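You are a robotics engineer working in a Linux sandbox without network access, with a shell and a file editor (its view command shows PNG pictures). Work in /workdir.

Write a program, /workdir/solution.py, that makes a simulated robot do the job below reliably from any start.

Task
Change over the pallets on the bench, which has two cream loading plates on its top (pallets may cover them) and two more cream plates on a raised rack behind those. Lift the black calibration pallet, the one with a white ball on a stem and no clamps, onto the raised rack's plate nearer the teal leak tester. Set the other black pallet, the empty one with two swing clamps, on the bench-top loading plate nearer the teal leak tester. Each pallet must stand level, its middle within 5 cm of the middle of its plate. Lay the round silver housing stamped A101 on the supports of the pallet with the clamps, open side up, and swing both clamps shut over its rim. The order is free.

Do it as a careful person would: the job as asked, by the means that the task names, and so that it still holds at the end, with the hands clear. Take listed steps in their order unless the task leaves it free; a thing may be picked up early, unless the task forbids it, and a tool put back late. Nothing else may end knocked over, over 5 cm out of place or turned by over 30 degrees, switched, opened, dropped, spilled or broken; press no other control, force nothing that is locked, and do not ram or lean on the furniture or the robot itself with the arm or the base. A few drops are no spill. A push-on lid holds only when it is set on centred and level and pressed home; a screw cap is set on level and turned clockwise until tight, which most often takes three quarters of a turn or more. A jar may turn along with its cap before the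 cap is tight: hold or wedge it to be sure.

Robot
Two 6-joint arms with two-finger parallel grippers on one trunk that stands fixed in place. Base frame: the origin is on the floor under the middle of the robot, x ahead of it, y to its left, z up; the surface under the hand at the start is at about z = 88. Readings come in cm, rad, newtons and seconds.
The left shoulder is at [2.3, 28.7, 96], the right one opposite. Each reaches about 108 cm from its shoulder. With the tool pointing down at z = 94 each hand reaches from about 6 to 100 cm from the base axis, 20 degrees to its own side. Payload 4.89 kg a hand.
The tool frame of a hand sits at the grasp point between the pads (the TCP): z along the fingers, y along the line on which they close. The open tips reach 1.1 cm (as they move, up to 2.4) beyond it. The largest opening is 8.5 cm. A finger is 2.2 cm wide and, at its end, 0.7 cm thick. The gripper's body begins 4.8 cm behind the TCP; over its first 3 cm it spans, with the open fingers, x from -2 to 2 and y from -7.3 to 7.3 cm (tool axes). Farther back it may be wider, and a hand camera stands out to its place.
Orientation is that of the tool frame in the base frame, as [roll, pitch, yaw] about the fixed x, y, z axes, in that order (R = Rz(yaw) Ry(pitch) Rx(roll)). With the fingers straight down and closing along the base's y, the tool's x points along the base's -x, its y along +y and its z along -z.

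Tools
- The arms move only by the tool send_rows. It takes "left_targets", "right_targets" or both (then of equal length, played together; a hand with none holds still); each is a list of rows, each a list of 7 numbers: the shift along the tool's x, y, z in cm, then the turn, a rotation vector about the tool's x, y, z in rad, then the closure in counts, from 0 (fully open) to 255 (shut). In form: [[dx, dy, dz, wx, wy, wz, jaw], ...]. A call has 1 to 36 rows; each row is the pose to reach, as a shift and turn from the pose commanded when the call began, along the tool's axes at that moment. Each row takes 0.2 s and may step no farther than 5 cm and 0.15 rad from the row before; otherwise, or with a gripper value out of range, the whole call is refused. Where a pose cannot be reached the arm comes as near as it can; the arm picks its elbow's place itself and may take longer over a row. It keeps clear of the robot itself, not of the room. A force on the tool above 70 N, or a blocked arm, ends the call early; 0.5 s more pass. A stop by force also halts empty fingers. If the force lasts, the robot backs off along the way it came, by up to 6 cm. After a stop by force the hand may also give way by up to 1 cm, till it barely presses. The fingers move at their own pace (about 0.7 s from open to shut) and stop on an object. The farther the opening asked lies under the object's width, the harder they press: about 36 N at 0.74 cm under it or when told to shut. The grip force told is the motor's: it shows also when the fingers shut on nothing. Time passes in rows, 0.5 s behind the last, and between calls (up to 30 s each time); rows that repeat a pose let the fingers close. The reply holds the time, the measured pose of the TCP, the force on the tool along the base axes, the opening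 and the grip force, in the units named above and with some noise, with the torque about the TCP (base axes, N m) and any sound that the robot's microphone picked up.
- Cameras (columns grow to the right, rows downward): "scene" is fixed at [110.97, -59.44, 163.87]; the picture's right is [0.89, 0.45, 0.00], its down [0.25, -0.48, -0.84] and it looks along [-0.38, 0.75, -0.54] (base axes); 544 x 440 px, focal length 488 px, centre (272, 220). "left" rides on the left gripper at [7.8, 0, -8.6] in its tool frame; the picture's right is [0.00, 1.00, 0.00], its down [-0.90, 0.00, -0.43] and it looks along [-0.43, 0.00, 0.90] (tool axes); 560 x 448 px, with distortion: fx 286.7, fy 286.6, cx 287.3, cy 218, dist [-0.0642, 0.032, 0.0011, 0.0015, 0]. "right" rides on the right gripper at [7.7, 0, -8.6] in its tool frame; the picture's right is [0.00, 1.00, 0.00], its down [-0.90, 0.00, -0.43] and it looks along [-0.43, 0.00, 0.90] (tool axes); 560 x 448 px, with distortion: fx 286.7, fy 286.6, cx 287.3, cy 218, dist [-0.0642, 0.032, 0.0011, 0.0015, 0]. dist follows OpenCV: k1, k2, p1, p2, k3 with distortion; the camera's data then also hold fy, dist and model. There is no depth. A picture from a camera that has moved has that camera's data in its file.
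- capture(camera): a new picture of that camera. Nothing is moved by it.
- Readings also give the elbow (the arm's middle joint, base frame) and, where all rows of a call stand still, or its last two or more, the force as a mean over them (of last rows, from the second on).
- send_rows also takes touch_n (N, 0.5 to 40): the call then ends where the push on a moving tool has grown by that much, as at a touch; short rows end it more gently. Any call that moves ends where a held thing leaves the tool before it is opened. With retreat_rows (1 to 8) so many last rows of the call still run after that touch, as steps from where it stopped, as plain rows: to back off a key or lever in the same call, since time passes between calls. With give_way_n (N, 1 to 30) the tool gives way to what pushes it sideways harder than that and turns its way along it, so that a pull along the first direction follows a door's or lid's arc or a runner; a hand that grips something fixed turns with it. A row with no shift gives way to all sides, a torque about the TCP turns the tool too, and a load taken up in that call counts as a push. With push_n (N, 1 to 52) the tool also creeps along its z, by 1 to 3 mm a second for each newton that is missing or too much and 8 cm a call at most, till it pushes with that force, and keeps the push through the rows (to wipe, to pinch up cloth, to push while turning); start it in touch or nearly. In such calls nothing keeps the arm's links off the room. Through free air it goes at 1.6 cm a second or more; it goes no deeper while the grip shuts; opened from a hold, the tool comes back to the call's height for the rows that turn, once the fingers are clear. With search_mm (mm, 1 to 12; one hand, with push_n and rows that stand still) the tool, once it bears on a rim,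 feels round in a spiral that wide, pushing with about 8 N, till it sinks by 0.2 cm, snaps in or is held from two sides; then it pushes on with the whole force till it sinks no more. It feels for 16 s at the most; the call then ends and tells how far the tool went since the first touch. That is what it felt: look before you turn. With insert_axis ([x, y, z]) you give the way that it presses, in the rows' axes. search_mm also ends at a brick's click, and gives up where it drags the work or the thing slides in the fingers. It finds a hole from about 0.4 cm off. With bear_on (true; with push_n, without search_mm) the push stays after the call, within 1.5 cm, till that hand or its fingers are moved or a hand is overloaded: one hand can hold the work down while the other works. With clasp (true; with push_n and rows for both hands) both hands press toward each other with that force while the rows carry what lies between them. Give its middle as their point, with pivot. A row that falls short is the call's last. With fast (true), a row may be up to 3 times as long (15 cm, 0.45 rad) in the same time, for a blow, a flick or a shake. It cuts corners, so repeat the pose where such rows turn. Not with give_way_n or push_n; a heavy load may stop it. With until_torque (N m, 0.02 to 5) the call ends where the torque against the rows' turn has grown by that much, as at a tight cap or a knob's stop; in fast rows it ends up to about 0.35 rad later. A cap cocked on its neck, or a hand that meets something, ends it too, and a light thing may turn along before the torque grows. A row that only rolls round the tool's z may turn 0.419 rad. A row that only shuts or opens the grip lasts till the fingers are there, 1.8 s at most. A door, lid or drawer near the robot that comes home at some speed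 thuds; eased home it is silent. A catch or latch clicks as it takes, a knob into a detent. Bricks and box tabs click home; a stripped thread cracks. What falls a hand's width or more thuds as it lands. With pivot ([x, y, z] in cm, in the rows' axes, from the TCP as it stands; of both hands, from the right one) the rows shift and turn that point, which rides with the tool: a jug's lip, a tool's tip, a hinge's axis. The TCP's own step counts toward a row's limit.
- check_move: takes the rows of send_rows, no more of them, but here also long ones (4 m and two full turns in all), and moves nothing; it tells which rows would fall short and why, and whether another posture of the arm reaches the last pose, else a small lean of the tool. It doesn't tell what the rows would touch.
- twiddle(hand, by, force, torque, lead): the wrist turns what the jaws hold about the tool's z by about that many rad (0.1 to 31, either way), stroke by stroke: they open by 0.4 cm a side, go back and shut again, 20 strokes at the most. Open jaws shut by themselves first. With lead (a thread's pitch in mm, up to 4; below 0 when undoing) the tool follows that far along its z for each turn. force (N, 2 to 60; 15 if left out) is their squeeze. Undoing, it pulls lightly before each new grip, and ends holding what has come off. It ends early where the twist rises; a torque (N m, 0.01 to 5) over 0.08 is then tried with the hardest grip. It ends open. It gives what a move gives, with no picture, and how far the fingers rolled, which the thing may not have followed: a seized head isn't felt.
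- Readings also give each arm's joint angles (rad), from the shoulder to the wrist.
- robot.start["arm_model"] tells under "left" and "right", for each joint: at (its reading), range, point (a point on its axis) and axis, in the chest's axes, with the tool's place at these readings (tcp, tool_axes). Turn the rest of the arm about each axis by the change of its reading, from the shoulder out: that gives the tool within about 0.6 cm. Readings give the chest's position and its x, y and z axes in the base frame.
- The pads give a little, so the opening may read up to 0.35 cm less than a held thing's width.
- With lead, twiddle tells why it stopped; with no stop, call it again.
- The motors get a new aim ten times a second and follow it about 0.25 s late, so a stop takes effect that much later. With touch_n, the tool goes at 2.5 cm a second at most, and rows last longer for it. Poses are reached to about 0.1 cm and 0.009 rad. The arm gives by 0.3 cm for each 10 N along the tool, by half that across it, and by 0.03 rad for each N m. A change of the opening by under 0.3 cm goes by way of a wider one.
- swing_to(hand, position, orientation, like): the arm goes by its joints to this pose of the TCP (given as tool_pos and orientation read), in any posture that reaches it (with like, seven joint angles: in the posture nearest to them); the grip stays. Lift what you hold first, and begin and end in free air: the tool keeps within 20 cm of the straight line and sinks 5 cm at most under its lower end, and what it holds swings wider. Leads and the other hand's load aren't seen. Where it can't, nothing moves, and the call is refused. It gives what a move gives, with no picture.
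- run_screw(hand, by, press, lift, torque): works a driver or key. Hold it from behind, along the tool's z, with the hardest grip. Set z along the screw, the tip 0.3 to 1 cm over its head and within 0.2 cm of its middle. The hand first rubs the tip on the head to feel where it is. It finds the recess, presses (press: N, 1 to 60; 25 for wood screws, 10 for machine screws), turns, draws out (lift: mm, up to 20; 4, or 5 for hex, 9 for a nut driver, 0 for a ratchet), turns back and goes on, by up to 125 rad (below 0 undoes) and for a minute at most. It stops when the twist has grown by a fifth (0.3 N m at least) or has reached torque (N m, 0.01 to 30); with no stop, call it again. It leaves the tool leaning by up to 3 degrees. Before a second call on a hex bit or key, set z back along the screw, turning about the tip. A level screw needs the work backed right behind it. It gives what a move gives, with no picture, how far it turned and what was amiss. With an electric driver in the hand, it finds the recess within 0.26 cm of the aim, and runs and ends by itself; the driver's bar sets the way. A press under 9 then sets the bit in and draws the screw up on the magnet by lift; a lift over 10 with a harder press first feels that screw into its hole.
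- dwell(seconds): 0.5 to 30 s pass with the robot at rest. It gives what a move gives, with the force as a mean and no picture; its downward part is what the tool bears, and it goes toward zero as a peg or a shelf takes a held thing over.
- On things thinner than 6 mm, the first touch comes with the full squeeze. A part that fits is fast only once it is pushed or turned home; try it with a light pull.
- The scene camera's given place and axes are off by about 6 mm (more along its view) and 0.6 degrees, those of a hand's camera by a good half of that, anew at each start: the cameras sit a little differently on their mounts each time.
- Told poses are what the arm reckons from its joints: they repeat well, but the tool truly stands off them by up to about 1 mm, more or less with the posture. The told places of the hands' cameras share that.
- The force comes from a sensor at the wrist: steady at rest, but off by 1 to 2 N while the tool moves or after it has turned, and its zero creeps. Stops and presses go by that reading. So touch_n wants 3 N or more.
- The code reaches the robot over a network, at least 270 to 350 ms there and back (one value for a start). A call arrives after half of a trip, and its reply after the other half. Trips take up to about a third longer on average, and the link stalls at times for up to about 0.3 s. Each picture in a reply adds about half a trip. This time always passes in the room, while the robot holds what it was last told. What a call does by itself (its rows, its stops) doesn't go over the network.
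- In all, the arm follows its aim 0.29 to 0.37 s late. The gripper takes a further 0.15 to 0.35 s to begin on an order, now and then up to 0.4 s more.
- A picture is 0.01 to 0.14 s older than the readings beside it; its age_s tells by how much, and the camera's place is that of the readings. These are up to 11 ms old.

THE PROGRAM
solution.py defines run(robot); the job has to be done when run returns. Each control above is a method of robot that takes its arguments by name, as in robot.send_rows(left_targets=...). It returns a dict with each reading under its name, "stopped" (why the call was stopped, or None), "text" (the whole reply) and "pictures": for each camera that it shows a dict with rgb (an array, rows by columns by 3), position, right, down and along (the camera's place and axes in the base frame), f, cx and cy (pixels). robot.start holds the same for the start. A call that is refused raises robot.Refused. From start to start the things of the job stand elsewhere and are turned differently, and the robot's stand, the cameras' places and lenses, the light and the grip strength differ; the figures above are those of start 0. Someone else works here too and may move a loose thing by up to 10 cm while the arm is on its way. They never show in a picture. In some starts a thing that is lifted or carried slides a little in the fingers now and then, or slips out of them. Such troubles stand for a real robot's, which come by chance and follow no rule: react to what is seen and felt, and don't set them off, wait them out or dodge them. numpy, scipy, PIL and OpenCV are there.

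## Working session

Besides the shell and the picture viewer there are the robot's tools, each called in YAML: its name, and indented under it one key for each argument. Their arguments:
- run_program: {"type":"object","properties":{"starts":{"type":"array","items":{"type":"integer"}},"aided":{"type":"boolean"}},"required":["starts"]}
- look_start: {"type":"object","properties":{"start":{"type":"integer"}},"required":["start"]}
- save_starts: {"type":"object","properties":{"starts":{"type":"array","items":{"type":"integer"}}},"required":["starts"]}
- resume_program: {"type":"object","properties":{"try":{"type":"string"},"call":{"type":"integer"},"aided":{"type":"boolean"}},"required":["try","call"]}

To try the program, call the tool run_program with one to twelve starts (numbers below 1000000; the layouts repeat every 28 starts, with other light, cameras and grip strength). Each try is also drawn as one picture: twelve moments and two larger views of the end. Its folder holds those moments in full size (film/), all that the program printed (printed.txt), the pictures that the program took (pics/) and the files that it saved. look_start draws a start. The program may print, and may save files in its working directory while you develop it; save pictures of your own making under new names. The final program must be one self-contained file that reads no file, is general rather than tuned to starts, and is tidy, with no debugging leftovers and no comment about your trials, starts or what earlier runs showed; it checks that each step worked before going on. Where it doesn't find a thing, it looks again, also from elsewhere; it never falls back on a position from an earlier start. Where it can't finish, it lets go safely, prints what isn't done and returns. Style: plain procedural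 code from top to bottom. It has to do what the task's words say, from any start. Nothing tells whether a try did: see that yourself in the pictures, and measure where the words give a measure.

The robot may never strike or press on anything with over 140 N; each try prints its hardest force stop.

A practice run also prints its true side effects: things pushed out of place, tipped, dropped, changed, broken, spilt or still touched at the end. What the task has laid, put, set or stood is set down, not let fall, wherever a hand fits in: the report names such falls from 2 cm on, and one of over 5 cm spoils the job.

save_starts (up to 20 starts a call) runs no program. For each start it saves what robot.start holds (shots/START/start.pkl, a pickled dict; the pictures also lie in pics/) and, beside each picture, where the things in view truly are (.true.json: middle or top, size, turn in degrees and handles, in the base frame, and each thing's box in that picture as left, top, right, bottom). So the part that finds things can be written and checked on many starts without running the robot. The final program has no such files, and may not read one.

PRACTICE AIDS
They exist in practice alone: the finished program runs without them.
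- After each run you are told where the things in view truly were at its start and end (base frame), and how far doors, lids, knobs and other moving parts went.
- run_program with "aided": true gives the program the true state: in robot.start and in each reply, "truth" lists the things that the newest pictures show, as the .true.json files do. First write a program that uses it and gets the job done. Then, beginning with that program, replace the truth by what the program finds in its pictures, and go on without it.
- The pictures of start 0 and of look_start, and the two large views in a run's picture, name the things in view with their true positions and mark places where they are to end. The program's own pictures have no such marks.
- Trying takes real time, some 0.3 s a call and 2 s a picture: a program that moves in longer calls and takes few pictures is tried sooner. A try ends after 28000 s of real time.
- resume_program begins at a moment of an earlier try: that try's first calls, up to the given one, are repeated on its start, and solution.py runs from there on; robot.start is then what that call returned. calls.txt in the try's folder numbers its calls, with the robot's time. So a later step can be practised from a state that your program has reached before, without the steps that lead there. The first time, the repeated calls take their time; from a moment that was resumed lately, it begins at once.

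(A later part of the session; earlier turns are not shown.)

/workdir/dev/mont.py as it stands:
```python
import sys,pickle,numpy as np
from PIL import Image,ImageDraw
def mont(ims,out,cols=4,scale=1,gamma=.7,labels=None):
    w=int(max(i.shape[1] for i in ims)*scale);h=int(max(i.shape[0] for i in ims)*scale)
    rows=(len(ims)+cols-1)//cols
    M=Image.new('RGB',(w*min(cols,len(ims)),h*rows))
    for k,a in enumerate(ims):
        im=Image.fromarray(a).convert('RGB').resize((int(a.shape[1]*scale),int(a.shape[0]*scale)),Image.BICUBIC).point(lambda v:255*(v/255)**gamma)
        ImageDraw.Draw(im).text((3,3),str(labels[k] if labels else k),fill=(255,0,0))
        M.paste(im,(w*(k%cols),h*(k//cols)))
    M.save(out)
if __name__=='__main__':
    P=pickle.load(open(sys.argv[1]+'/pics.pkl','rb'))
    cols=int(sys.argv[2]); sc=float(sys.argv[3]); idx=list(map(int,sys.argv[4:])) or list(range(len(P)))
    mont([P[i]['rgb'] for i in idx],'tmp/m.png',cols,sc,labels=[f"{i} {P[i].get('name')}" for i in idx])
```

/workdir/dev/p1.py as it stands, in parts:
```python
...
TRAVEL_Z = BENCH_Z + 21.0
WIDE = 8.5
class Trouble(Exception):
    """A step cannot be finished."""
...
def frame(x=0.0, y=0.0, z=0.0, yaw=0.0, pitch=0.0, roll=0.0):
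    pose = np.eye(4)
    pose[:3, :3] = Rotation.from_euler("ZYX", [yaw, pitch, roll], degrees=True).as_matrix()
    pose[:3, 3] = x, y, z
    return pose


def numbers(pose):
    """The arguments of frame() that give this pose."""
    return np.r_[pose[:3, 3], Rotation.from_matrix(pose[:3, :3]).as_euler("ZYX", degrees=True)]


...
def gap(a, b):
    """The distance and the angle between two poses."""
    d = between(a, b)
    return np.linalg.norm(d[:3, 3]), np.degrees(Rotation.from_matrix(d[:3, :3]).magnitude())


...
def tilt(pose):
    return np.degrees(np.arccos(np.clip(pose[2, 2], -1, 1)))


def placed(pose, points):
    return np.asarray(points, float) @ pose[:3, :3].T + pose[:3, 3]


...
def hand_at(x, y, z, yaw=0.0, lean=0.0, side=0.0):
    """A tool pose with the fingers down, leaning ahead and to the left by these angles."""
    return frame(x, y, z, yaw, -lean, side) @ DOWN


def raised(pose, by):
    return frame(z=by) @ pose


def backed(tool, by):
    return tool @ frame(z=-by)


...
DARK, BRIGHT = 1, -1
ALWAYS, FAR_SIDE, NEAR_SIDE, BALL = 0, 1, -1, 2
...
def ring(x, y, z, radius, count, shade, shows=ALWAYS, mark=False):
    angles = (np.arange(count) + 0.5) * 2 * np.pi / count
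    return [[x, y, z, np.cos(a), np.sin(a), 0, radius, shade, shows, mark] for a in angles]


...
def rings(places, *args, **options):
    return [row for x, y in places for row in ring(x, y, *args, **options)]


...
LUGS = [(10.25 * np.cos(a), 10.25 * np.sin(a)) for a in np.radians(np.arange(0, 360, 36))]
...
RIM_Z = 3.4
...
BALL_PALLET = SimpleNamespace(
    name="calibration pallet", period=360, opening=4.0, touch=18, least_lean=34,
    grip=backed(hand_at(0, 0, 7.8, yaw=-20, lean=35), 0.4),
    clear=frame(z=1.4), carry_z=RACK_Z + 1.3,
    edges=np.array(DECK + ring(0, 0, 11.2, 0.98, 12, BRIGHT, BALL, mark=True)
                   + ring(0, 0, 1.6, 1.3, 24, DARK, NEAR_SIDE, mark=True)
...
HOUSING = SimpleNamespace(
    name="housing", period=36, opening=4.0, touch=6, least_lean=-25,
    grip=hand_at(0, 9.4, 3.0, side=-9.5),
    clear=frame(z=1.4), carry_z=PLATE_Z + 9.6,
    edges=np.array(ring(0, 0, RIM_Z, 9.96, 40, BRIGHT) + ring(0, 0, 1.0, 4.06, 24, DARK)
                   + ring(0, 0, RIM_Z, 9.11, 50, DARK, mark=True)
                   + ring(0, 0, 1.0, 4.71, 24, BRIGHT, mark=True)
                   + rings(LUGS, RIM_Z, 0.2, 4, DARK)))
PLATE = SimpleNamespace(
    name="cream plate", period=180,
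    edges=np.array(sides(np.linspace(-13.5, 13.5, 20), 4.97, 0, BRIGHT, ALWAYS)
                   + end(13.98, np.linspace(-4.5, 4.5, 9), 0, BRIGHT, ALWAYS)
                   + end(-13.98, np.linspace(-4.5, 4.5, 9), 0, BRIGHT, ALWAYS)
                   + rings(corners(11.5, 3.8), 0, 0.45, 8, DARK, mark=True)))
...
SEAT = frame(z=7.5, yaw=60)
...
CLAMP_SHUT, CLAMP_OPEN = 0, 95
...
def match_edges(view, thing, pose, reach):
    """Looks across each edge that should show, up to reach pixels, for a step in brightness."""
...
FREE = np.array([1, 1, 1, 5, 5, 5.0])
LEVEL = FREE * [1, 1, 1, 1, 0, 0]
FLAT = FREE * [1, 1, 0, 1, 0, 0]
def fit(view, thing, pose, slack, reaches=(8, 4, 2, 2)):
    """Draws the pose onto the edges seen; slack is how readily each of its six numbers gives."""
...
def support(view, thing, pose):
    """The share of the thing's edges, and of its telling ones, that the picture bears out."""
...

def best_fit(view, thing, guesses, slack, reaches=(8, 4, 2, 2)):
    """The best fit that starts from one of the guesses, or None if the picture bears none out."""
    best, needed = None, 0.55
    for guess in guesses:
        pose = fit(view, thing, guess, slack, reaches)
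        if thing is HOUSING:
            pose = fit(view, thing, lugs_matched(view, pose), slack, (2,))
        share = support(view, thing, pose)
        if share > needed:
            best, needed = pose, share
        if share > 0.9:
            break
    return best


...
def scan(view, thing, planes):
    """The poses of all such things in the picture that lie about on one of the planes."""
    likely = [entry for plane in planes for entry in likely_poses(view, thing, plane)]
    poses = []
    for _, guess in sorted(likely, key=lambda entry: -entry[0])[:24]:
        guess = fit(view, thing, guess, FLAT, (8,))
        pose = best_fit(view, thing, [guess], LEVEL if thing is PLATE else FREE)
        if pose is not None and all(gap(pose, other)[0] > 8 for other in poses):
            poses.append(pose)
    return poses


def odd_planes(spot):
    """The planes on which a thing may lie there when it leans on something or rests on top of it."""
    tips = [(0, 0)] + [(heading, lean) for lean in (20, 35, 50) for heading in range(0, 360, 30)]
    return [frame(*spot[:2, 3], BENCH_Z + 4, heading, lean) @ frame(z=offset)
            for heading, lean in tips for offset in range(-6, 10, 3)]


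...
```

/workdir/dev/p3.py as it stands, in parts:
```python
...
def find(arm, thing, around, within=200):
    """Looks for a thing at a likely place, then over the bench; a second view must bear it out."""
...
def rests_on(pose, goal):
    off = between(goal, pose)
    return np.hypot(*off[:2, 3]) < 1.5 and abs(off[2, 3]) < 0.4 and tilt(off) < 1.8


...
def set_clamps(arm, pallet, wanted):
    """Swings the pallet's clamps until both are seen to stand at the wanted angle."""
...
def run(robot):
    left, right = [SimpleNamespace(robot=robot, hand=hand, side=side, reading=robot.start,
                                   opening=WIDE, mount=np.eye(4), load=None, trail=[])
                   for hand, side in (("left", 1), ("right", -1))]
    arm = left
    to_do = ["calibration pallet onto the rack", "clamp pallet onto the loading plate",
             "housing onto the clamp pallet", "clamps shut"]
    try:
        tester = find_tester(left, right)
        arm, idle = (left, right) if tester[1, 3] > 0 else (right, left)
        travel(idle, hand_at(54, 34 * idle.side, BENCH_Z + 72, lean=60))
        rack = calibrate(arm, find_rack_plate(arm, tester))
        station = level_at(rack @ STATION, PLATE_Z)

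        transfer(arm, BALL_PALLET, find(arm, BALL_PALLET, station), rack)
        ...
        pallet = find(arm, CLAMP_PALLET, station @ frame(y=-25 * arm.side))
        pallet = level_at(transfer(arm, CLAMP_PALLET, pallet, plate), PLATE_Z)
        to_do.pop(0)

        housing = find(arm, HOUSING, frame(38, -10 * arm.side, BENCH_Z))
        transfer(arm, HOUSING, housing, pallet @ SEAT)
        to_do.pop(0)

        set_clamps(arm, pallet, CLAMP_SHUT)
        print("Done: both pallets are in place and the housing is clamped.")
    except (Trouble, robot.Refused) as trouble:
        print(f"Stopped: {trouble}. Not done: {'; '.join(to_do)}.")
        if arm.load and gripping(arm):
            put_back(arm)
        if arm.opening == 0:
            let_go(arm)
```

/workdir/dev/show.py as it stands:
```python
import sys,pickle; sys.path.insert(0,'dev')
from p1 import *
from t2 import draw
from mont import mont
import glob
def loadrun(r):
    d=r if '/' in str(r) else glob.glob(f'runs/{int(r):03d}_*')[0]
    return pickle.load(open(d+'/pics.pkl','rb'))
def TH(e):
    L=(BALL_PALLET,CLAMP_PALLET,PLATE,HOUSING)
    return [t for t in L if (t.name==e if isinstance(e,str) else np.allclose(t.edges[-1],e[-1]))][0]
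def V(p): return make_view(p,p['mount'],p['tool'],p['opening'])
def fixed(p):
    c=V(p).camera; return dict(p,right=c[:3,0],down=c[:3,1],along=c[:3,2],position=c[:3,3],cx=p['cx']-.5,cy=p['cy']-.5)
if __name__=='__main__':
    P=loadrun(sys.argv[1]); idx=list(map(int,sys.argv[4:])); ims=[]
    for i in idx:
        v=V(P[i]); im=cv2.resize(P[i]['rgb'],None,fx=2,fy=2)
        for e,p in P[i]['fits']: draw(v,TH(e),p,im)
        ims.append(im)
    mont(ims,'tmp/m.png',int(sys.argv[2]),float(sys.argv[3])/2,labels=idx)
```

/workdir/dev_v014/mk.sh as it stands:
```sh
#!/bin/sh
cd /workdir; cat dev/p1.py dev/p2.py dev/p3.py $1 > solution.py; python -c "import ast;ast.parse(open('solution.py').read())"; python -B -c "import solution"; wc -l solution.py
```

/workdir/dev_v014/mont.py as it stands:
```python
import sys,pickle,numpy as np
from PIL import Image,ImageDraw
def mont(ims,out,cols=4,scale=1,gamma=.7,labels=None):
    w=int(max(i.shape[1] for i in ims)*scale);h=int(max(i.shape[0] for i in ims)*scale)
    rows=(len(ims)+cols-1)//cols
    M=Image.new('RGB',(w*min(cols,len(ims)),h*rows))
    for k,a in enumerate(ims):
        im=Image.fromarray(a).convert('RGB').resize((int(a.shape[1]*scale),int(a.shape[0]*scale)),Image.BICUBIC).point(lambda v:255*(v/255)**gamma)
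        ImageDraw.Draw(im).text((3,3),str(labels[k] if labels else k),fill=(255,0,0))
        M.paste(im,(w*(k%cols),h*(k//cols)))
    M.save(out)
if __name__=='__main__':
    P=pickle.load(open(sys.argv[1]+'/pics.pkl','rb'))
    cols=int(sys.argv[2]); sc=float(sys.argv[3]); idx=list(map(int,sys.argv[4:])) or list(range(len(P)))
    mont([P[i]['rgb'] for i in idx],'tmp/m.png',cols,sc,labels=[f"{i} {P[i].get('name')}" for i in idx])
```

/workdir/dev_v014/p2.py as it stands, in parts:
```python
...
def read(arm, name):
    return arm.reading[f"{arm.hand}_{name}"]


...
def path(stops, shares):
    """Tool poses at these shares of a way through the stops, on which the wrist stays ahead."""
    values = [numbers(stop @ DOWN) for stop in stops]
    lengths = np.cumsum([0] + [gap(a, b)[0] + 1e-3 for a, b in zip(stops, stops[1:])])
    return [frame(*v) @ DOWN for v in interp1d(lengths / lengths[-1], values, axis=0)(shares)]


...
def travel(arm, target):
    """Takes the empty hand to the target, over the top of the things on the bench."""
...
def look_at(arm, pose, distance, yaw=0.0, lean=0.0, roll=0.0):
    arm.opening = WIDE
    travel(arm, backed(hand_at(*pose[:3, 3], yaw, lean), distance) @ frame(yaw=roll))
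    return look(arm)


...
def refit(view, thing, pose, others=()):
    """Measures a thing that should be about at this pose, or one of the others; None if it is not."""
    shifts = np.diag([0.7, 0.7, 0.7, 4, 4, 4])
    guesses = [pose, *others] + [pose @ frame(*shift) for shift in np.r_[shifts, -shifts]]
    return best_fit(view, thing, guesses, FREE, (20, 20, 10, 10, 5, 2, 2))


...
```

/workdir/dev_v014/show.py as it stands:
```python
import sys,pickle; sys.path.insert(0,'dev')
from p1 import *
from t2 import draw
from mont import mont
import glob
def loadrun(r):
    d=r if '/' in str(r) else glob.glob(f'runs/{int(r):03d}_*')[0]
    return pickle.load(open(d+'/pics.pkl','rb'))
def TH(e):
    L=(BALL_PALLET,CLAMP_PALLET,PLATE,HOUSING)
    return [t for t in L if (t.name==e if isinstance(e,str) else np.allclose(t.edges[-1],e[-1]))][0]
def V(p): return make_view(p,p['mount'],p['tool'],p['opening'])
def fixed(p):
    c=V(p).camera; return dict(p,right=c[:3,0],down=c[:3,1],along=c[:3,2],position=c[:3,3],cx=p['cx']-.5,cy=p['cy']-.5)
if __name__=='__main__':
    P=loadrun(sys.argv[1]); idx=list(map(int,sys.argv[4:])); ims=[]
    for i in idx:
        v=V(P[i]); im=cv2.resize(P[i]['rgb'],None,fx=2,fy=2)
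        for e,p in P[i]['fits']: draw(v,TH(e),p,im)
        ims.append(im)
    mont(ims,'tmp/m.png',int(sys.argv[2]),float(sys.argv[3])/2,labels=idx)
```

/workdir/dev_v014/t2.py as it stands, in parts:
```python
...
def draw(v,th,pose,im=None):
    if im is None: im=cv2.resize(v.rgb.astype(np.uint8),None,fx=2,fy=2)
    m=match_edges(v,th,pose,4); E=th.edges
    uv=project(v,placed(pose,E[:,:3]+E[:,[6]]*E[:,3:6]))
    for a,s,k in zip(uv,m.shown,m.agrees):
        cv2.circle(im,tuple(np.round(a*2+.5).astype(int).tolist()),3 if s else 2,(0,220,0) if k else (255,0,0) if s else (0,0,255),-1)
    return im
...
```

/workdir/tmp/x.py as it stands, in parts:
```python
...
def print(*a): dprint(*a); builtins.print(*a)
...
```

```bash
cd /workdir && python - <<'E'
s=open('dev/p1.py').read()
old=s[s.index("    poses = []\n    for _, guess in sorted(likely"):s.index("def odd_planes(")]
new='''    fits = [best_fit(view, thing, [fit(view, thing, guess, FLAT, (8,))],
                     LEVEL if thing is PLATE else FREE)
            for _, guess in sorted(likely, key=lambda entry: -entry[0])[:24]]
    poses = []
    for pose in sorted((p for p in fits if p is not None), key=lambda p: -support(view, thing, p)):
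        if all(gap(pose, other)[0] > 8 for other in poses):
            poses.append(pose)
    return poses


'''
s=s.replace(old,new); open('dev/p1.py','w').write(s)
s=open('dev/p2.py').read()
s=s.replace('''    arm.opening = WIDE
    travel(arm, backed(hand_at(*pose[:3, 3], yaw, lean), distance) @ frame(yaw=roll))
''','''    """A view of a place from over it, tipped as the place is."""
    arm.opening = WIDE
    hand = pose @ hand_at(0, 0, 0, yaw - numbers(pose)[3], lean)
    travel(arm, backed(hand, distance) @ frame(yaw=roll))
''')
open('dev/p2.py','w').write(s)
E
cat > dev/t10.py <<'E'
import sys; sys.path.insert(0,'dev')
from show import *
exec(open('dev/p2.py').read())
np.set_printoptions(precision=2,suppress=True,linewidth=200)
P=loadrun('runs/016_start8'); T=HOUSING; ims=[]
for i in (15,16,17,18):
    p=P[i]; v=V(p); pose=p['fits'][0][1]; t={t['name']:t for t in p['truth']}['cast housing']
    g=frame(*(np.array(t['centre'])-[0,0,1.7]),t['yaw']+108)
    q=fit(v,T,g,FREE,(4,2,2))
    print(i,numbers(pose),round(support(v,T,pose),2),numbers(q),round(support(v,T,q),2))
    im=cv2.resize(p['rgb'],None,fx=2,fy=2); draw(v,T,q,im); ims.append(im[:,:760])
mont(ims[1:],'tmp/m.png',3,0.6,labels=[16,17,18])
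E
python dev/t10.py
```

```text
15 [ 31.56   0.46  87.97 -10.47   0.28   0.59] 0.83 [ 31.56   0.45  87.95 -10.65   0.37   0.46] 0.8
16 [ 31.51   0.36  87.98 -10.65   0.48   0.44] 0.73 [ 31.51   0.38  87.99 -10.47   0.56   0.49] 0.63
17 [31.79  0.56 89.38 -9.43 -0.76  2.12] 0.67 [ 31.67   0.45  89.45 -10.    -0.04   0.84] 0.62
18 [ 31.36   0.21 100.27 -11.26   0.6   -1.34] 0.69 [ 31.36   0.22 100.28 -11.06   0.57  -1.26] 0.65
```

View /workdir/tmp/m.png

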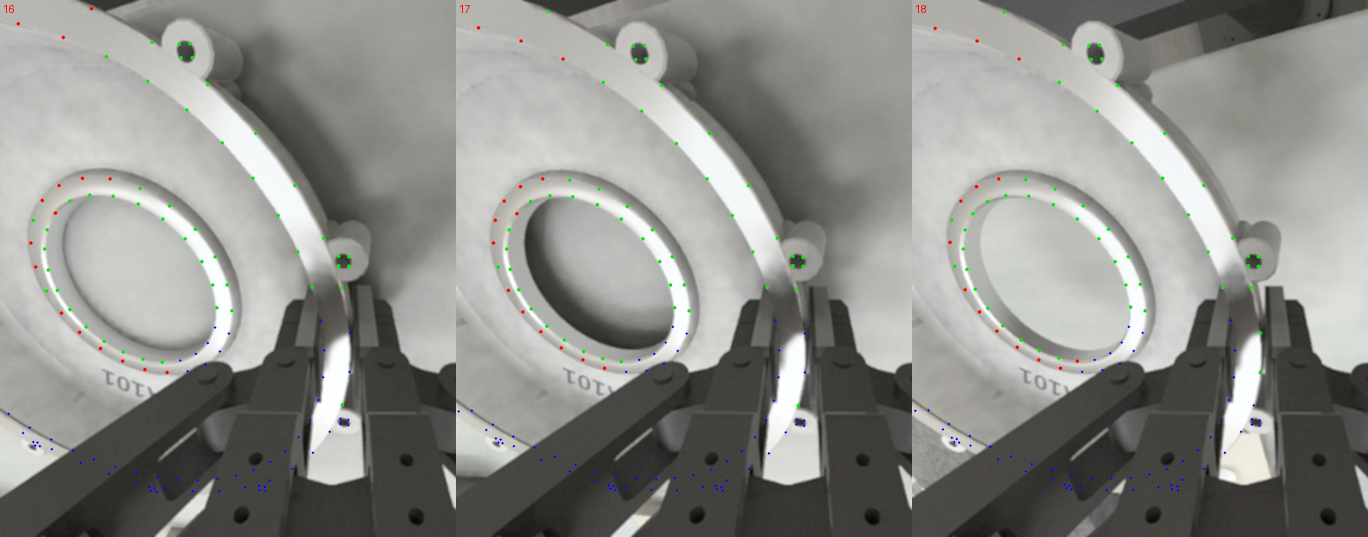

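```bash
cd /workdir && cat > dev/t9.py <<'E'
import sys; sys.path.insert(0,'dev')
from show import *
import p1
np.set_printoptions(precision=2,suppress=True,linewidth=200)
T=p1.HOUSING; D=[]
for r in '011_start1 011_start2 011_start3 012_start4 012_start5 012_start6 012_start13 014_start15 014_start9 016_start8'.split():
    P=loadrun('runs/'+r); k=0
    for i,p in enumerate(P):
        for n,pose in p['fits']:
            if n==T.name and k<19: D.append((V(p),pose)); k+=1
near_=[d for d in D if gap(d[0].camera,d[1])[0]<20]; far_=[d for d in D if gap(d[0].camera,d[1])[0]>=20]
def sc(E,D=near_):
    T.edges=np.array(E); ms=[match_edges(v,T,q,4) for v,q in D]
    return sum(m.agrees.sum() for m in ms)/sum(m.shown.sum() for m in ms)
if __name__=='__main__':
    print(len(near_),len(far_))
    for z in (0.3,0.4,0.5,0.6):
        print('foot',z,np.array([sc(ring(0,0,z,r,24,DARK,NEAR_SIDE)) for r in (4.7,4.8,4.9,5.0,5.1,5.2)]),np.array([sc(ring(0,0,z,r,24,DARK,NEAR_SIDE),far_) for r in (4.7,4.8,4.9,5.0,5.1,5.2)]))
    for z in (0,0.1):
      for sh in (DARK,BRIGHT):
        print('hole',z,sh,np.array([sc(ring(0,0,z,r,24,sh,FAR_SIDE)) for r in (3.9,4.0,4.06,4.15)]),np.array([sc(ring(0,0,z,r,24,sh,FAR_SIDE),far_) for r in (3.9,4.0,4.06,4.15)]))
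    print('lug',np.array([sc(rings(LUGS,RIM_Z,r,6,BRIGHT)) for r in (0.4,0.45,0.5,0.55,0.6)]),np.array([sc(rings(LUGS,RIM_Z,r,6,BRIGHT),far_) for r in (0.4,0.45,0.5,0.55,0.6)]))
    for nm,(z,r,sh) in dict(out=(RIM_Z,9.96,BRIGHT),inn=(RIM_Z,9.11,DARK),ro=(1,4.71,BRIGHT),ri=(1,4.06,DARK)).items():
        print(nm,np.array([sc(ring(0,0,z,r,40,sh,w),d) for d in (near_,far_) for w in (ALWAYS,NEAR_SIDE,FAR_SIDE)]))
E
python dev/t9.py
```

```text
73 55
foot 0.3 [0.53 0.94 0.4  0.08 0.35 0.13] [0.08 0.64 1.   0.69 0.14 0.1 ]
foot 0.4 [0.02 0.76 0.99 0.06 0.33 0.27] [0.02 0.19 1.   0.95 0.22 0.09]
foot 0.5 [0.   0.08 1.   0.94 0.01 0.43] [0.   0.08 0.99 1.   0.41 0.11]
foot 0.6 [0.   0.   0.84 1.   0.11 0.12] [0.   0.01 0.41 1.   0.87 0.15]
hole 0 1 [0.28 0.34 0.27 0.3 ] [0.17 0.26 0.44 0.6 ]
hole 0 -1 [0.32 0.39 0.39 0.38] [0.34 0.33 0.38 0.48]
hole 0.1 1 [0.24 0.23 0.48 0.7 ] [0.09 0.44 0.56 0.58]
hole 0.1 -1 [0.37 0.4  0.46 0.59] [0.24 0.32 0.43 0.55]
lug [0.12 0.14 0.18 0.42 0.55] [0.02 0.11 0.31 0.54 0.66]
out [0.97 1.   0.78 0.95 1.   0.92]
inn [0.84 0.88 0.63 1.   1.   1.  ]
ro [0.7  0.98 0.35 0.66 0.99 0.52]
ri [0.92 0.99 0.88 0.96 1.   0.93]
```

```bash
cd /workdir && python - <<'E'
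import sys; sys.path.insert(0,'dev')
from t9 import *
print('lug',np.array([[sc(rings(LUGS,RIM_Z,r,6,BRIGHT),d) for r in (0.6,0.63,0.66,0.7)] for d in (near_,far_)]))
s=open('dev/p1.py').read()
s=s.replace('''                   + ring(0, 0, 1.0, 4.71, 24, BRIGHT, mark=True)
''','''                   + ring(0, 0, 1.0, 4.71, 24, BRIGHT, NEAR_SIDE, mark=True)
                   + ring(0, 0, 0.5, 4.95, 24, DARK, NEAR_SIDE)
''')
open('dev/p1.py','w').write(s)
E
cat > dev/t10.py <<'E'
import sys; sys.path.insert(0,'dev')
from show import *
exec(open('dev/p2.py').read())
np.set_printoptions(precision=2,suppress=True,linewidth=200)
T=HOUSING; R=[]
for r in '011_start1 011_start2 011_start3 012_start4 012_start5 012_start6 012_start13 014_start15 014_start9 016_start8 018_start8'.split():
    P=loadrun('runs/'+r)
    for i,p in enumerate(P):
        for n,pose in p['fits']:
            if n==T.name:
                v=V(p); t={t['name']:t for t in p['truth']}['cast housing']
                q=refit(v,T,pose@frame(*np.random.randn(6)*[.2,.2,.3,1,1,1]))
                if q is None: print(r,i,'None'); continue
                e=placed(q,[0,0,1.7])-t['centre']; s=support(v,T,q)
                if t['tilt']<3: R.append([s,np.hypot(*e[:2]),abs(e[2]),abs(tilt(q)-t['tilt'])])
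                if s<0.75: print(r,i,round(s,2),e,round(tilt(q)),t['tilt'])
print(np.percentile(R,[0,5,50,95,100],axis=0))
for i in (54,71,76):
    v=V(P[i]); print(i,[(numbers(q),support(v,T,q)) for q in scan(v,T,odd_planes(frame(68,15)))])
E
time python dev/t10.py
```

```text
lug [[0.55 0.57 0.55 0.44]
 [0.66 0.66 0.65 0.58]]
018_start8 22 0.68 [0.01 0.07 0.14] 33 33
018_start8 54 0.59 [-0.05  0.08  0.07] 33 33
018_start8 55 0.63 [-0.03  0.05  0.08] 33 33
018_start8 71 None
018_start8 72 0.57 [-0.49  0.32 -0.23] 33 5
[[0.82 0.01 0.   0.04]
 [0.91 0.02 0.   0.11]
 [0.97 0.08 0.04 0.37]
 [1.   0.23 0.12 0.84]
 [1.   0.27 0.19 1.22]]
54 [(array([  70.49,   12.02,   93.15, -109.98,   31.86,   -8.9 ]), np.float64(0.5576271186440678))]
71 [(array([67.47, 20.6 , 97.35, -9.53,  4.37,  3.06]), np.float64(1.0))]
76 [(array([67.44, 20.57, 97.38, 26.43,  1.71,  5.07]), np.float64(1.0))]
real	1m58.788s
user	1m58.496s
sys	0m0.202s
```

```bash
cd /workdir && python - <<'E'
s=open('dev/p1.py').read()
s=s.replace('''def best_fit(view, thing, guesses, slack, reaches=(8, 4, 2, 2)):
    """The best fit that starts from one of the guesses, or None if the picture bears none out."""
    best, needed = None, 0.55
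''','''def best_fit(view, thing, guesses, slack, needed, reaches=(8, 4, 2, 2)):
    """The best fit that starts from one of the guesses, or None if none has the needed support."""
    best = None
''').replace("LEVEL if thing is PLATE else FREE)\n","LEVEL if thing is PLATE else FREE, 0.55)\n")
open('dev/p1.py','w').write(s)
s=open('dev/p2.py').read()
s=s.replace("guesses, FREE, (20,","guesses, FREE, 0.65, (20,")
s=s.replace('''    hand = pose @ hand_at(0, 0, 0, yaw - numbers(pose)[3], lean)
    travel(arm, backed(hand, distance) @ frame(yaw=roll))
''','''    stand = backed(pose @ hand_at(0, 0, 0, yaw - numbers(pose)[3], lean), distance)
    travel(arm, raised(stand, max(TRAVEL_Z - stand[2, 3], 0)) @ frame(yaw=roll))
''')
open('dev/p2.py','w').write(s)
s=open('dev/p3.py').read()
s=s.replace('''        set_clamps(arm, pallet, CLAMP_SHUT)
''','''        set_clamps(arm, pallet, CLAMP_SHUT)
        to_do.pop(0)

        for thing, goal in ((BALL_PALLET, rack), (HOUSING, pallet @ SEAT)):
            if not rests_on(find(arm, thing, goal), goal):
                raise Trouble(f"the {thing.name} has not stayed in its place")
''').replace('''"clamps shut"]''','''"clamps shut", "last check"]''')
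open('dev/p3.py','w').write(s)
E
dev/mk.sh dev/harness.py
```

```text
857 solution.py
```

run_program:
  starts: [10,11,12,14,16,17,18,19]
  aided: true

```text
start 10: the program ran to its end; ended at 419 s after 151 calls; force stops 0; side effects: none; picture: runs/019_start10/film.png
truly, at the start (base frame, cm): calibration pallet middle [62.9, 27.5, 95.3], turned -90.0 degrees; left buffer slot top [97.8, 27.5, 101.0], turned -90.0 degrees; fixture pallet middle [62.9, 2.5, 94.7], turned -90.0 degrees; left loading station top [65.5, 27.5, 89.2], turned -90.0 degrees; cast housing middle [32.5, -29.9, 89.7], turned -78.0 degrees; seat of pallet twenty-two top [65.5, 2.5, 96.7], turned -90.0 degrees; left swing clamp of pallet twenty-two middle [74.7, 10.2, 101.6], turned to 95.0 degrees (shut 0.0, open 95.0); right swing clamp of pallet twenty-two middle [56.3, -5.2, 101.6], turned to 95.0 degrees (shut 0.0, open 95.0)
truly, at the end (base frame, cm): calibration pallet middle [95.1, 27.5, 107.1], turned -90.0 degrees; left buffer slot top [97.8, 27.5, 101.0], turned -90.0 degrees; fixture pallet middle [62.8, 27.5, 94.7], turned -90.0 degrees; cast housing middle [65.4, 27.5, 98.4], turned 60.0 degrees; seat of pallet twenty-two top [65.5, 27.5, 96.7], turned -90.0 degrees; left swing clamp of pallet twenty-two middle [74.1, 35.2, 101.6], turned to 0.0 degrees (shut 0.0, open 95.0); right swing clamp of pallet twenty-two middle [56.9, 19.8, 101.6], turned to -0.0 degrees (shut 0.0, open 95.0); lid latch middle [60.0, 48.8, 101.2], turned to 0.0 degrees (shut 0.0, open 95.0); tester reset button middle [52.2, 53.0, 94.4], slid to -0.0 (shut 0.0, open 0.3); leak tester lid middle [70.9, 62.0, 98.9], turned to -0.0 degrees (shut 0.0, open 100.0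); leak test button middle [52.2, 58.0, 94.4], slid to -0.0 (shut 0.0, open 0.3)
truly, parts that move: left swing clamp of pallet twenty-two turns from 0 (shut) to 95 (open) degrees: 95 at the start, -0 to 95 on the way, 0 at the end; right swing clamp of pallet twenty-two turns from 0 (shut) to 95 (open) degrees: 95 at the start, -0 to 95 on the way, -0 at the end; lid latch turns from 0 (shut) to 95 (open) degrees: 0 at the start, 0 to 0 on the way, 0 at the end; leak tester lid turns from 0 (shut) to 100 (open) degrees: -0 at the start, -0 to -0 on the way, -0 at the end; tester reset button slides from 0 (shut) to 3 (open) mm: -0 at the start, -0 to -0 on the way, -0 at the end; leak test button slides from 0 (shut) to 3 (open) mm: -0 at the start, -0 to -0 on the way, -0 at the end; probe carriage slides from 0 (shut) to 90 (open) mm: 0 at the start, 0 to 0 on the way, 0 at the end; probe plunger slides from 0 (shut) to 60 (open) mm: -0 at the start, -0 to -0 on the way, -0 at the end
   t250.8 [ 34.02   9.24 104.09  60.02  -0.06  -9.89] F[-0.2, 0.7, -0.3] T[-0.1, -0.04, -0.02] w0.0 g31.2 stopped in row 15 (left hand): the held thing left the tool; the commanded  heard: thud
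Trying again: the housing is not between the fingers.
Done: both pallets are in place and the housing is clamped.

start 11: the program ran to its end; ended at 363 s after 129 calls; force stops 0; side effects: none; picture: runs/019_start11/film.png
truly, at the start (base frame, cm): calibration pallet middle [62.9, 27.5, 95.3], turned -90.0 degrees; left buffer slot top [97.8, 27.5, 101.0], turned -90.0 degrees; fixture pallet middle [62.9, 2.5, 94.7], turned -90.0 degrees; left loading station top [65.5, 27.5, 89.2], turned -90.0 degrees; cast housing middle [29.7, -8.7, 89.7], turned 93.0 degrees; seat of pallet twenty-two top [65.5, 2.5, 96.7], turned -90.0 degrees; left swing clamp of pallet twenty-two middle [74.7, 10.2, 101.6], turned to 95.0 degrees (shut 0.0, open 95.0); right swing clamp of pallet twenty-two middle [56.3, -5.2, 101.6], turned to 95.0 degrees (shut 0.0, open 95.0)
truly, at the end (base frame, cm): calibration pallet middle [95.1, 27.5, 107.1], turned -90.0 degrees; left buffer slot top [97.8, 27.5, 101.0], turned -90.0 degrees; fixture pallet middle [62.9, 27.5, 94.7], turned -90.0 degrees; cast housing middle [65.5, 27.5, 98.4], turned 168.0 degrees; seat of pallet twenty-two top [65.5, 27.5, 96.7], turned -90.0 degrees; left swing clamp of pallet twenty-two middle [74.1, 35.2, 101.6], turned to 0.0 degrees (shut 0.0, open 95.0); right swing clamp of pallet twenty-two middle [56.9, 19.8, 101.6], turned to -0.0 degrees (shut 0.0, open 95.0); lid latch middle [60.0, 48.8, 101.2], turned to 0.0 degrees (shut 0.0, open 95.0); tester reset button middle [52.2, 53.0, 94.4], slid to -0.0 (shut 0.0, open 0.3); leak tester lid middle [70.9, 62.0, 98.9], turned to -0.0 degrees (shut 0.0, open 100.0); leak test button middle [52.2, 58.0, 94.4],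 slid to -0.0 (shut 0.0, open 0.3)
truly, parts that move: left swing clamp of pallet twenty-two turns from 0 (shut) to 95 (open) degrees: 95 at the start, -0 to 95 on the way, 0 at the end; right swing clamp of pallet twenty-two turns from 0 (shut) to 95 (open) degrees: 95 at the start, -0 to 95 on the way, -0 at the end; lid latch turns from 0 (shut) to 95 (open) degrees: 0 at the start, 0 to 0 on the way, 0 at the end; leak tester lid turns from 0 (shut) to 100 (open) degrees: -0 at the start, -0 to -0 on the way, -0 at the end; tester reset button slides from 0 (shut) to 3 (open) mm: -0 at the start, -0 to -0 on the way, -0 at the end; leak test button slides from 0 (shut) to 3 (open) mm: -0 at the start, -0 to -0 on the way, -0 at the end; probe carriage slides from 0 (shut) to 90 (open) mm: 0 at the start, 0 to 0 on the way, 0 at the end; probe plunger slides from 0 (shut) to 60 (open) mm: -0 at the start, -0 to -0 on the way, -0 at the end
Done: both pallets are in place and the housing is clamped.

start 12: the program ran to its end; ended at 377 s after 132 calls; force stops 0; side effects: none; picture: runs/019_start12/film.png
truly, at the start (base frame, cm): calibration pallet middle [62.9, 22.5, 95.3], turned -90.0 degrees; left buffer slot top [97.8, 22.5, 101.0], turned -90.0 degrees; fixture pallet middle [62.8, -2.5, 94.7], turned -90.0 degrees; left loading station top [65.5, 22.5, 89.2], turned -90.0 degrees; cast housing middle [32.6, -2.5, 89.7], turned 96.0 degrees; seat of pallet twenty-two top [65.5, -2.5, 96.7], turned -90.0 degrees; left swing clamp of pallet twenty-two middle [74.7, 5.2, 101.6], turned to 95.0 degrees (shut 0.0, open 95.0); right swing clamp of pallet twenty-two middle [56.3, -10.2, 101.6], turned to 95.0 degrees (shut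 0.0, open 95.0); probe plunger middle [73.0, -35.0, 104.2], slid to -0.0 (shut 0.0, open 6.0); probe carriage middle [79.1, -34.8, 114.7], slid to 0.0 (shut 0.0, open 9.0)
truly, at the end (base frame, cm): calibration pallet middle [95.2, 22.5, 107.1], turned -90.0 degrees; left buffer slot top [97.8, 22.5, 101.0], turned -90.0 degrees; fixture pallet middle [62.9, 22.5, 94.7], turned -90.0 degrees; cast housing middle [65.6, 22.4, 98.4], turned 168.0 degrees; seat of pallet twenty-two top [65.5, 22.5, 96.7], turned -90.0 degrees; left swing clamp of pallet twenty-two middle [74.1, 30.2, 101.6], turned to 0.0 degrees (shut 0.0, open 95.0); right swing clamp of pallet twenty-two middle [56.9, 14.7, 101.6], turned to -0.0 degrees (shut 0.0, open 95.0); lid latch middle [60.0, 43.8, 101.2], turned to 0.0 degrees (shut 0.0, open 95.0); tester reset button middle [52.2, 48.0, 94.4], slid to -0.0 (shut 0.0, open 0.3); leak tester lid middle [70.9, 57.0, 98.9], turned to -0.0 degrees (shut 0.0, open 100.0); leak test button middle [52.2, 53.0, 94.4], slid to -0.0 (shut 0.0, open 0.3)
truly, parts that move: left swing clamp of pallet twenty-two turns from 0 (shut) to 95 (open) degrees: 95 at the start, -0 to 95 on the way, 0 at the end; right swing clamp of pallet twenty-two turns from 0 (shut) to 95 (open) degrees: 95 at the start, -0 to 95 on the way, -0 at the end; probe plunger slides from 0 (shut) to 60 (open) mm: -0 at the start, -0 to -0 on the way, -0 at the end; probe carriage slides from 0 (shut) to 90 (open) mm: 0 at the start, 0 to 0 on the way, 0 at the end; lid latch turns from 0 (shut) to 95 (open) degrees: 0 at the start, 0 to 0 on the way, 0 at the end; leak tester lid turns from 0 (shut) to 100 (open) degrees: -0 at the start, -0 to -0 on the way, -0 at the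 end; tester reset button slides from 0 (shut) to 3 (open) mm: -0 at the start, -0 to -0 on the way, -0 at the end; leak test button slides from 0 (shut) to 3 (open) mm: -0 at the start, -0 to -0 on the way, -0 at the end
Done: both pallets are in place and the housing is clamped.

start 14: the program ran to its end; ended at 357 s after 129 calls; force stops 0; side effects: none; picture: runs/019_start14/film.png
truly, at the start (base frame, cm): calibration pallet middle [62.9, 22.5, 95.3], turned -90.0 degrees; left buffer slot top [97.8, 22.5, 101.0], turned -90.0 degrees; fixture pallet middle [62.8, -2.5, 94.7], turned -90.0 degrees; left loading station top [65.5, 22.5, 89.2], turned -90.0 degrees; cast housing middle [32.3, -4.7, 89.7], turned 78.0 degrees; seat of pallet twenty-two top [65.5, -2.5, 96.7], turned -90.0 degrees; left swing clamp of pallet twenty-two middle [74.7, 5.2, 101.6], turned to 95.0 degrees (shut 0.0, open 95.0); right swing clamp of pallet twenty-two middle [56.3, -10.2, 101.6], turned to 95.0 degrees (shut 0.0, open 95.0)
truly, at the end (base frame, cm): calibration pallet middle [95.2, 22.5, 107.1], turned -90.0 degrees; left buffer slot top [97.8, 22.5, 101.0], turned -90.0 degrees; fixture pallet middle [62.9, 22.5, 94.7], turned -90.0 degrees; cast housing middle [65.6, 22.4, 98.4], turned 132.0 degrees; seat of pallet twenty-two top [65.5, 22.5, 96.7], turned -90.0 degrees; left swing clamp of pallet twenty-two middle [74.2, 30.2, 101.6], turned to 0.0 degrees (shut 0.0, open 95.0); right swing clamp of pallet twenty-two middle [56.9, 14.8, 101.6], turned to -0.0 degrees (shut 0.0, open 95.0); lid latch middle [60.0, 43.8, 101.2], turned to 0.0 degrees (shut 0.0, open 95.0); tester reset button middle [52.2, 48.0, 94.4],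 slid to -0.0 (shut 0.0, open 0.3); leak tester lid middle [70.9, 57.0, 98.9], turned to -0.0 degrees (shut 0.0, open 100.0); leak test button middle [52.2, 53.0, 94.4], slid to -0.0 (shut 0.0, open 0.3)
truly, parts that move: left swing clamp of pallet twenty-two turns from 0 (shut) to 95 (open) degrees: 95 at the start, -0 to 95 on the way, 0 at the end; right swing clamp of pallet twenty-two turns from 0 (shut) to 95 (open) degrees: 95 at the start, -0 to 95 on the way, -0 at the end; lid latch turns from 0 (shut) to 95 (open) degrees: 0 at the start, 0 to 0 on the way, 0 at the end; leak tester lid turns from 0 (shut) to 100 (open) degrees: -0 at the start, -0 to -0 on the way, -0 at the end; tester reset button slides from 0 (shut) to 3 (open) mm: -0 at the start, -0 to -0 on the way, -0 at the end; leak test button slides from 0 (shut) to 3 (open) mm: -0 at the start, -0 to -0 on the way, -0 at the end; probe carriage slides from 0 (shut) to 90 (open) mm: 0 at the start, 0 to 0 on the way, 0 at the end; probe plunger slides from 0 (shut) to 60 (open) mm: -0 at the start, -0 to -0 on the way, -0 at the end
Done: both pallets are in place and the housing is clamped.

start 16: the program ran to its end; ended at 394 s after 141 calls; force stops 0; side effects: none; picture: runs/019_start16/film.png
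truly, at the start (base frame, cm): calibration pallet middle [62.9, 22.5, 95.3], turned -90.0 degrees; left buffer slot top [97.8, 22.5, 101.0], turned -90.0 degrees; fixture pallet middle [62.8, -2.5, 94.7], turned -90.0 degrees; left loading station top [65.5, 22.5, 89.2], turned -90.0 degrees; cast housing middle [33.1, -3.8, 89.7], turned -77.0 degrees; seat of pallet twenty-two top [65.5, -2.5, 96.7], turned -90.0 degrees; left swing clamp of pallet twenty-two middle [74.7, 5.2, 101.6], turned to 95.0 degrees (shut 0.0, open 95.0); right swing clamp of pallet twenty-two middle [56.3, -10.2, 101.6], turned to 95.0 degrees (shut 0.0, open 95.0); lid latch middle [60.0, 43.8, 101.2], turned to 0.0 degrees (shut 0.0, open 95.0); probe plunger middle [73.0, -35.0, 104.2], slid to -0.0 (shut 0.0, open 6.0); probe carriage middle [79.1, -34.8, 114.7], slid to 0.0 (shut 0.0, open 9.0); tester reset button middle [52.2, 48.0, 94.4], slid to -0.0 (shut 0.0, open 0.3)
truly, at the end (base frame, cm): calibration pallet middle [95.2, 22.5, 107.1], turned -90.0 degrees; left buffer slot top [97.8, 22.5, 101.0], turned -90.0 degrees; fixture pallet middle [62.9, 22.5, 94.7], turned -90.0 degrees; cast housing middle [65.6, 22.5, 98.4], turned -12.0 degrees; seat of pallet twenty-two top [65.5, 22.5, 96.7], turned -90.0 degrees; left swing clamp of pallet twenty-two middle [74.1, 30.3, 101.6], turned to 0.0 degrees (shut 0.0, open 95.0); right swing clamp of pallet twenty-two middle [56.9, 14.7, 101.6], turned to -0.0 degrees (shut 0.0, open 95.0); lid latch middle [60.0, 43.8, 101.2], turned to 0.0 degrees (shut 0.0, open 95.0); tester reset button middle [52.2, 48.0, 94.4], slid to -0.0 (shut 0.0, open 0.3); leak tester lid middle [70.9, 57.0, 98.9], turned to -0.0 degrees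 (shut 0.0, open 100.0)
truly, parts that move: left swing clamp of pallet twenty-two turns from 0 (shut) to 95 (open) degrees: 95 at the start, -0 to 95 on the way, 0 at the end; right swing clamp of pallet twenty-two turns from 0 (shut) to 95 (open) degrees: 95 at the start, -0 to 95 on the way, -0 at the end; lid latch turns from 0 (shut) to 95 (open) degrees: 0 at the start, 0 to 0 on the way, 0 at the end; probe plunger slides from 0 (shut) to 60 (open) mm: -0 at the start, -0 to -0 on the way, -0 at the end; probe carriage slides from 0 (shut) to 90 (open) mm: 0 at the start, 0 to 0 on the way, 0 at the end; tester reset button slides from 0 (shut) to 3 (open) mm: -0 at the start, -0 to -0 on the way, -0 at the end; leak tester lid turns from 0 (shut) to 100 (open) degrees: -0 at the start, -0 to -0 on the way, -0 at the end
Trying again: the housing is no longer where it was.
Done: both pallets are in place and the housing is clamped.

start 17: the program ran to its end; ended at 370 s after 131 calls; force stops 0; side effects: none; picture: runs/019_start17/film.png
truly, at the start (base frame, cm): calibration pallet middle [67.9, 22.5, 95.3], turned -90.0 degrees; left buffer slot top [102.8, 22.5, 101.0], turned -90.0 degrees; fixture pallet middle [67.8, -2.5, 94.7], turned -90.0 degrees; left loading station top [70.5, 22.5, 89.2], turned -90.0 degrees; cast housing middle [38.4, -20.0, 89.7], turned -13.0 degrees; seat of pallet twenty-two top [70.5, -2.5, 96.7], turned -90.0 degrees; left swing clamp of pallet twenty-two middle [79.7, 5.2, 101.6], turned to 95.0 degrees (shut 0.0, open 95.0); right swing clamp of pallet twenty-two middle [61.3, -10.2, 101.6], turned to 95.0 degrees (shut 0.0, open 95.0); lid latch middle [65.0, 43.8, 101.2], turned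 to 0.0 degrees (shut 0.0, open 95.0); probe plunger middle [78.0, -35.0, 104.2], slid to -0.0 (shut 0.0, open 6.0); probe carriage middle [84.1, -34.8, 114.7], slid to 0.0 (shut 0.0, open 9.0)
truly, at the end (base frame, cm): calibration pallet middle [100.2, 22.5, 107.1], turned -90.0 degrees; left buffer slot top [102.8, 22.5, 101.0], turned -90.0 degrees; fixture pallet middle [67.9, 22.5, 94.7], turned -90.0 degrees; cast housing middle [70.5, 22.5, 98.4], turned 60.0 degrees; seat of pallet twenty-two top [70.5, 22.5, 96.7], turned -90.0 degrees; left swing clamp of pallet twenty-two middle [79.1, 30.2, 101.6], turned to 0.0 degrees (shut 0.0, open 95.0); right swing clamp of pallet twenty-two middle [61.9, 14.7, 101.6], turned to -0.0 degrees (shut 0.0, open 95.0); lid latch middle [65.0, 43.8, 101.2], turned to 0.0 degrees (shut 0.0, open 95.0); tester reset button middle [57.2, 48.0, 94.4], slid to -0.0 (shut 0.0, open 0.3); leak tester lid middle [75.9, 57.0, 98.9], turned to -0.0 degrees (shut 0.0, open 100.0); leak test button middle [57.2, 53.0, 94.4], slid to -0.0 (shut 0.0, open 0.3)
truly, parts that move: left swing clamp of pallet twenty-two turns from 0 (shut) to 95 (open) degrees: 95 at the start, -0 to 95 on the way, 0 at the end; right swing clamp of pallet twenty-two turns from 0 (shut) to 95 (open) degrees: 95 at the start, -0 to 95 on the way, -0 at the end; lid latch turns from 0 (shut) to 95 (open) degrees: 0 at the start, 0 to 0 on the way, 0 at the end; probe plunger slides from 0 (shut) to 60 (open) mm: -0 at the start, -0 to -0 on the way, -0 at the end; probe carriage slides from 0 (shut) to 90 (open) mm: 0 at the start, 0 to 0 on the way, 0 at the end; leak tester lid turns from 0 (shut) to 100 (open) degrees: -0 at the start, -0 to -0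 on the way, -0 at the end; tester reset button slides from 0 (shut) to 3 (open) mm: -0 at the start, -0 to -0 on the way, -0 at the end; leak test button slides from 0 (shut) to 3 (open) mm: -0 at the start, -0 to -0 on the way, -0 at the end
Done: both pallets are in place and the housing is clamped.

start 18: the program ran to its end; ended at 404 s after 148 calls; force stops 0; side effects: none; picture: runs/019_start18/film.png
truly, at the start (base frame, cm): calibration pallet middle [62.9, 22.5, 95.3], turned -90.0 degrees; left buffer slot top [97.8, 22.5, 101.0], turned -90.0 degrees; fixture pallet middle [62.8, -2.5, 94.7], turned -90.0 degrees; left loading station top [65.5, 22.5, 89.2], turned -90.0 degrees; cast housing middle [32.5, 1.1, 89.7], turned 97.0 degrees; seat of pallet twenty-two top [65.5, -2.5, 96.7], turned -90.0 degrees; left swing clamp of pallet twenty-two middle [74.7, 5.2, 101.6], turned to 95.0 degrees (shut 0.0, open 95.0); right swing clamp of pallet twenty-two middle [56.3, -10.2, 101.6], turned to 95.0 degrees (shut 0.0, open 95.0)
truly, at the end (base frame, cm): calibration pallet middle [95.1, 22.5, 107.1], turned -90.0 degrees; left buffer slot top [97.8, 22.5, 101.0], turned -90.0 degrees; fixture pallet middle [62.9, 22.5, 94.7], turned -90.0 degrees; cast housing middle [65.5, 22.5, 98.4], turned 168.0 degrees; seat of pallet twenty-two top [65.5, 22.5, 96.7], turned -90.0 degrees; left swing clamp of pallet twenty-two middle [74.2, 30.2, 101.6], turned to 0.0 degrees (shut 0.0, open 95.0); right swing clamp of pallet twenty-two middle [56.9, 14.8, 101.6], turned to -0.0 degrees (shut 0.0, open 95.0); lid latch middle [60.0, 43.8, 101.2], turned to 0.0 degrees (shut 0.0, open 95.0); tester reset button middle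 [52.2, 48.0, 94.4], slid to -0.0 (shut 0.0, open 0.3); leak tester lid middle [70.9, 57.0, 98.9], turned to -0.0 degrees (shut 0.0, open 100.0)
truly, parts that move: left swing clamp of pallet twenty-two turns from 0 (shut) to 95 (open) degrees: 95 at the start, -0 to 95 on the way, 0 at the end; right swing clamp of pallet twenty-two turns from 0 (shut) to 95 (open) degrees: 95 at the start, -0 to 95 on the way, -0 at the end; lid latch turns from 0 (shut) to 95 (open) degrees: 0 at the start, 0 to 0 on the way, 0 at the end; leak tester lid turns from 0 (shut) to 100 (open) degrees: -0 at the start, -0 to -0 on the way, -0 at the end; tester reset button slides from 0 (shut) to 3 (open) mm: -0 at the start, -0 to -0 on the way, -0 at the end; probe plunger slides from 0 (shut) to 60 (open) mm: -0 at the start, -0 to -0 on the way, -0 at the end; probe carriage slides from 0 (shut) to 90 (open) mm: 0 at the start, 0 to 0 on the way, 0 at the end
Trying again: the housing is not between the fingers.
Done: both pallets are in place and the housing is clamped.

start 19: the program ran to its end; ended at 357 s after 127 calls; force stops 0; side effects: none; picture: runs/019_start19/film.png
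truly, at the start (base frame, cm): calibration pallet middle [67.9, 22.5, 95.3], turned -90.0 degrees; left buffer slot top [102.8, 22.5, 101.0], turned -90.0 degrees; fixture pallet middle [67.8, -2.5, 94.7], turned -90.0 degrees; left loading station top [70.5, 22.5, 89.2], turned -90.0 degrees; cast housing middle [39.6, -10.5, 89.7], turned 0.0 degrees; seat of pallet twenty-two top [70.5, -2.5, 96.7], turned -90.0 degrees; left swing clamp of pallet twenty-two middle [79.7, 5.2, 101.6], turned to 95.0 degrees (shut 0.0, open 95.0); right swing clamp of pallet twenty-two middle [61.3, -10.2, 101.6], turned to 95.0 degrees (shut 0.0, open 95.0); lid latch middle [65.0, 43.8, 101.2], turned to 0.0 degrees (shut 0.0, open 95.0); probe plunger middle [78.0, -35.0, 104.2], slid to -0.0 (shut 0.0, open 6.0); tester reset button middle [57.2, 48.0, 94.4], slid to -0.0 (shut 0.0, open 0.3); probe carriage middle [84.1, -34.8, 114.7], slid to 0.0 (shut 0.0, open 9.0)
truly, at the end (base frame, cm): calibration pallet middle [100.1, 22.5, 107.1], turned -90.0 degrees; left buffer slot top [102.8, 22.5, 101.0], turned -90.0 degrees; fixture pallet middle [67.9, 22.5, 94.7], turned -90.0 degrees; cast housing middle [70.6, 22.5, 98.4], turned 60.0 degrees; seat of pallet twenty-two top [70.5, 22.5, 96.7], turned -90.0 degrees; left swing clamp of pallet twenty-two middle [79.1, 30.2, 101.6], turned to 0.0 degrees (shut 0.0, open 95.0); right swing clamp of pallet twenty-two middle [61.9, 14.8, 101.6], turned to -0.0 degrees (shut 0.0, open 95.0); lid latch middle [65.0, 43.8, 101.2], turned to 0.0 degrees (shut 0.0, open 95.0); tester reset button middle [57.2, 48.0, 94.4], slid to -0.0 (shut 0.0, open 0.3); leak tester lid middle [75.9, 57.0, 98.9], turned to -0.0 degrees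 (shut 0.0, open 100.0)
truly, parts that move: left swing clamp of pallet twenty-two turns from 0 (shut) to 95 (open) degrees: 95 at the start, -0 to 95 on the way, 0 at the end; right swing clamp of pallet twenty-two turns from 0 (shut) to 95 (open) degrees: 95 at the start, -0 to 95 on the way, -0 at the end; lid latch turns from 0 (shut) to 95 (open) degrees: 0 at the start, 0 to 0 on the way, 0 at the end; probe plunger slides from 0 (shut) to 60 (open) mm: -0 at the start, -0 to -0 on the way, -0 at the end; tester reset button slides from 0 (shut) to 3 (open) mm: -0 at the start, -0 to -0 on the way, -0 at the end; probe carriage slides from 0 (shut) to 90 (open) mm: 0 at the start, 0 to 0 on the way, 0 at the end; leak tester lid turns from 0 (shut) to 100 (open) degrees: -0 at the start, -0 to -0 on the way, -0 at the end
Done: both pallets are in place and the housing is clamped.
```

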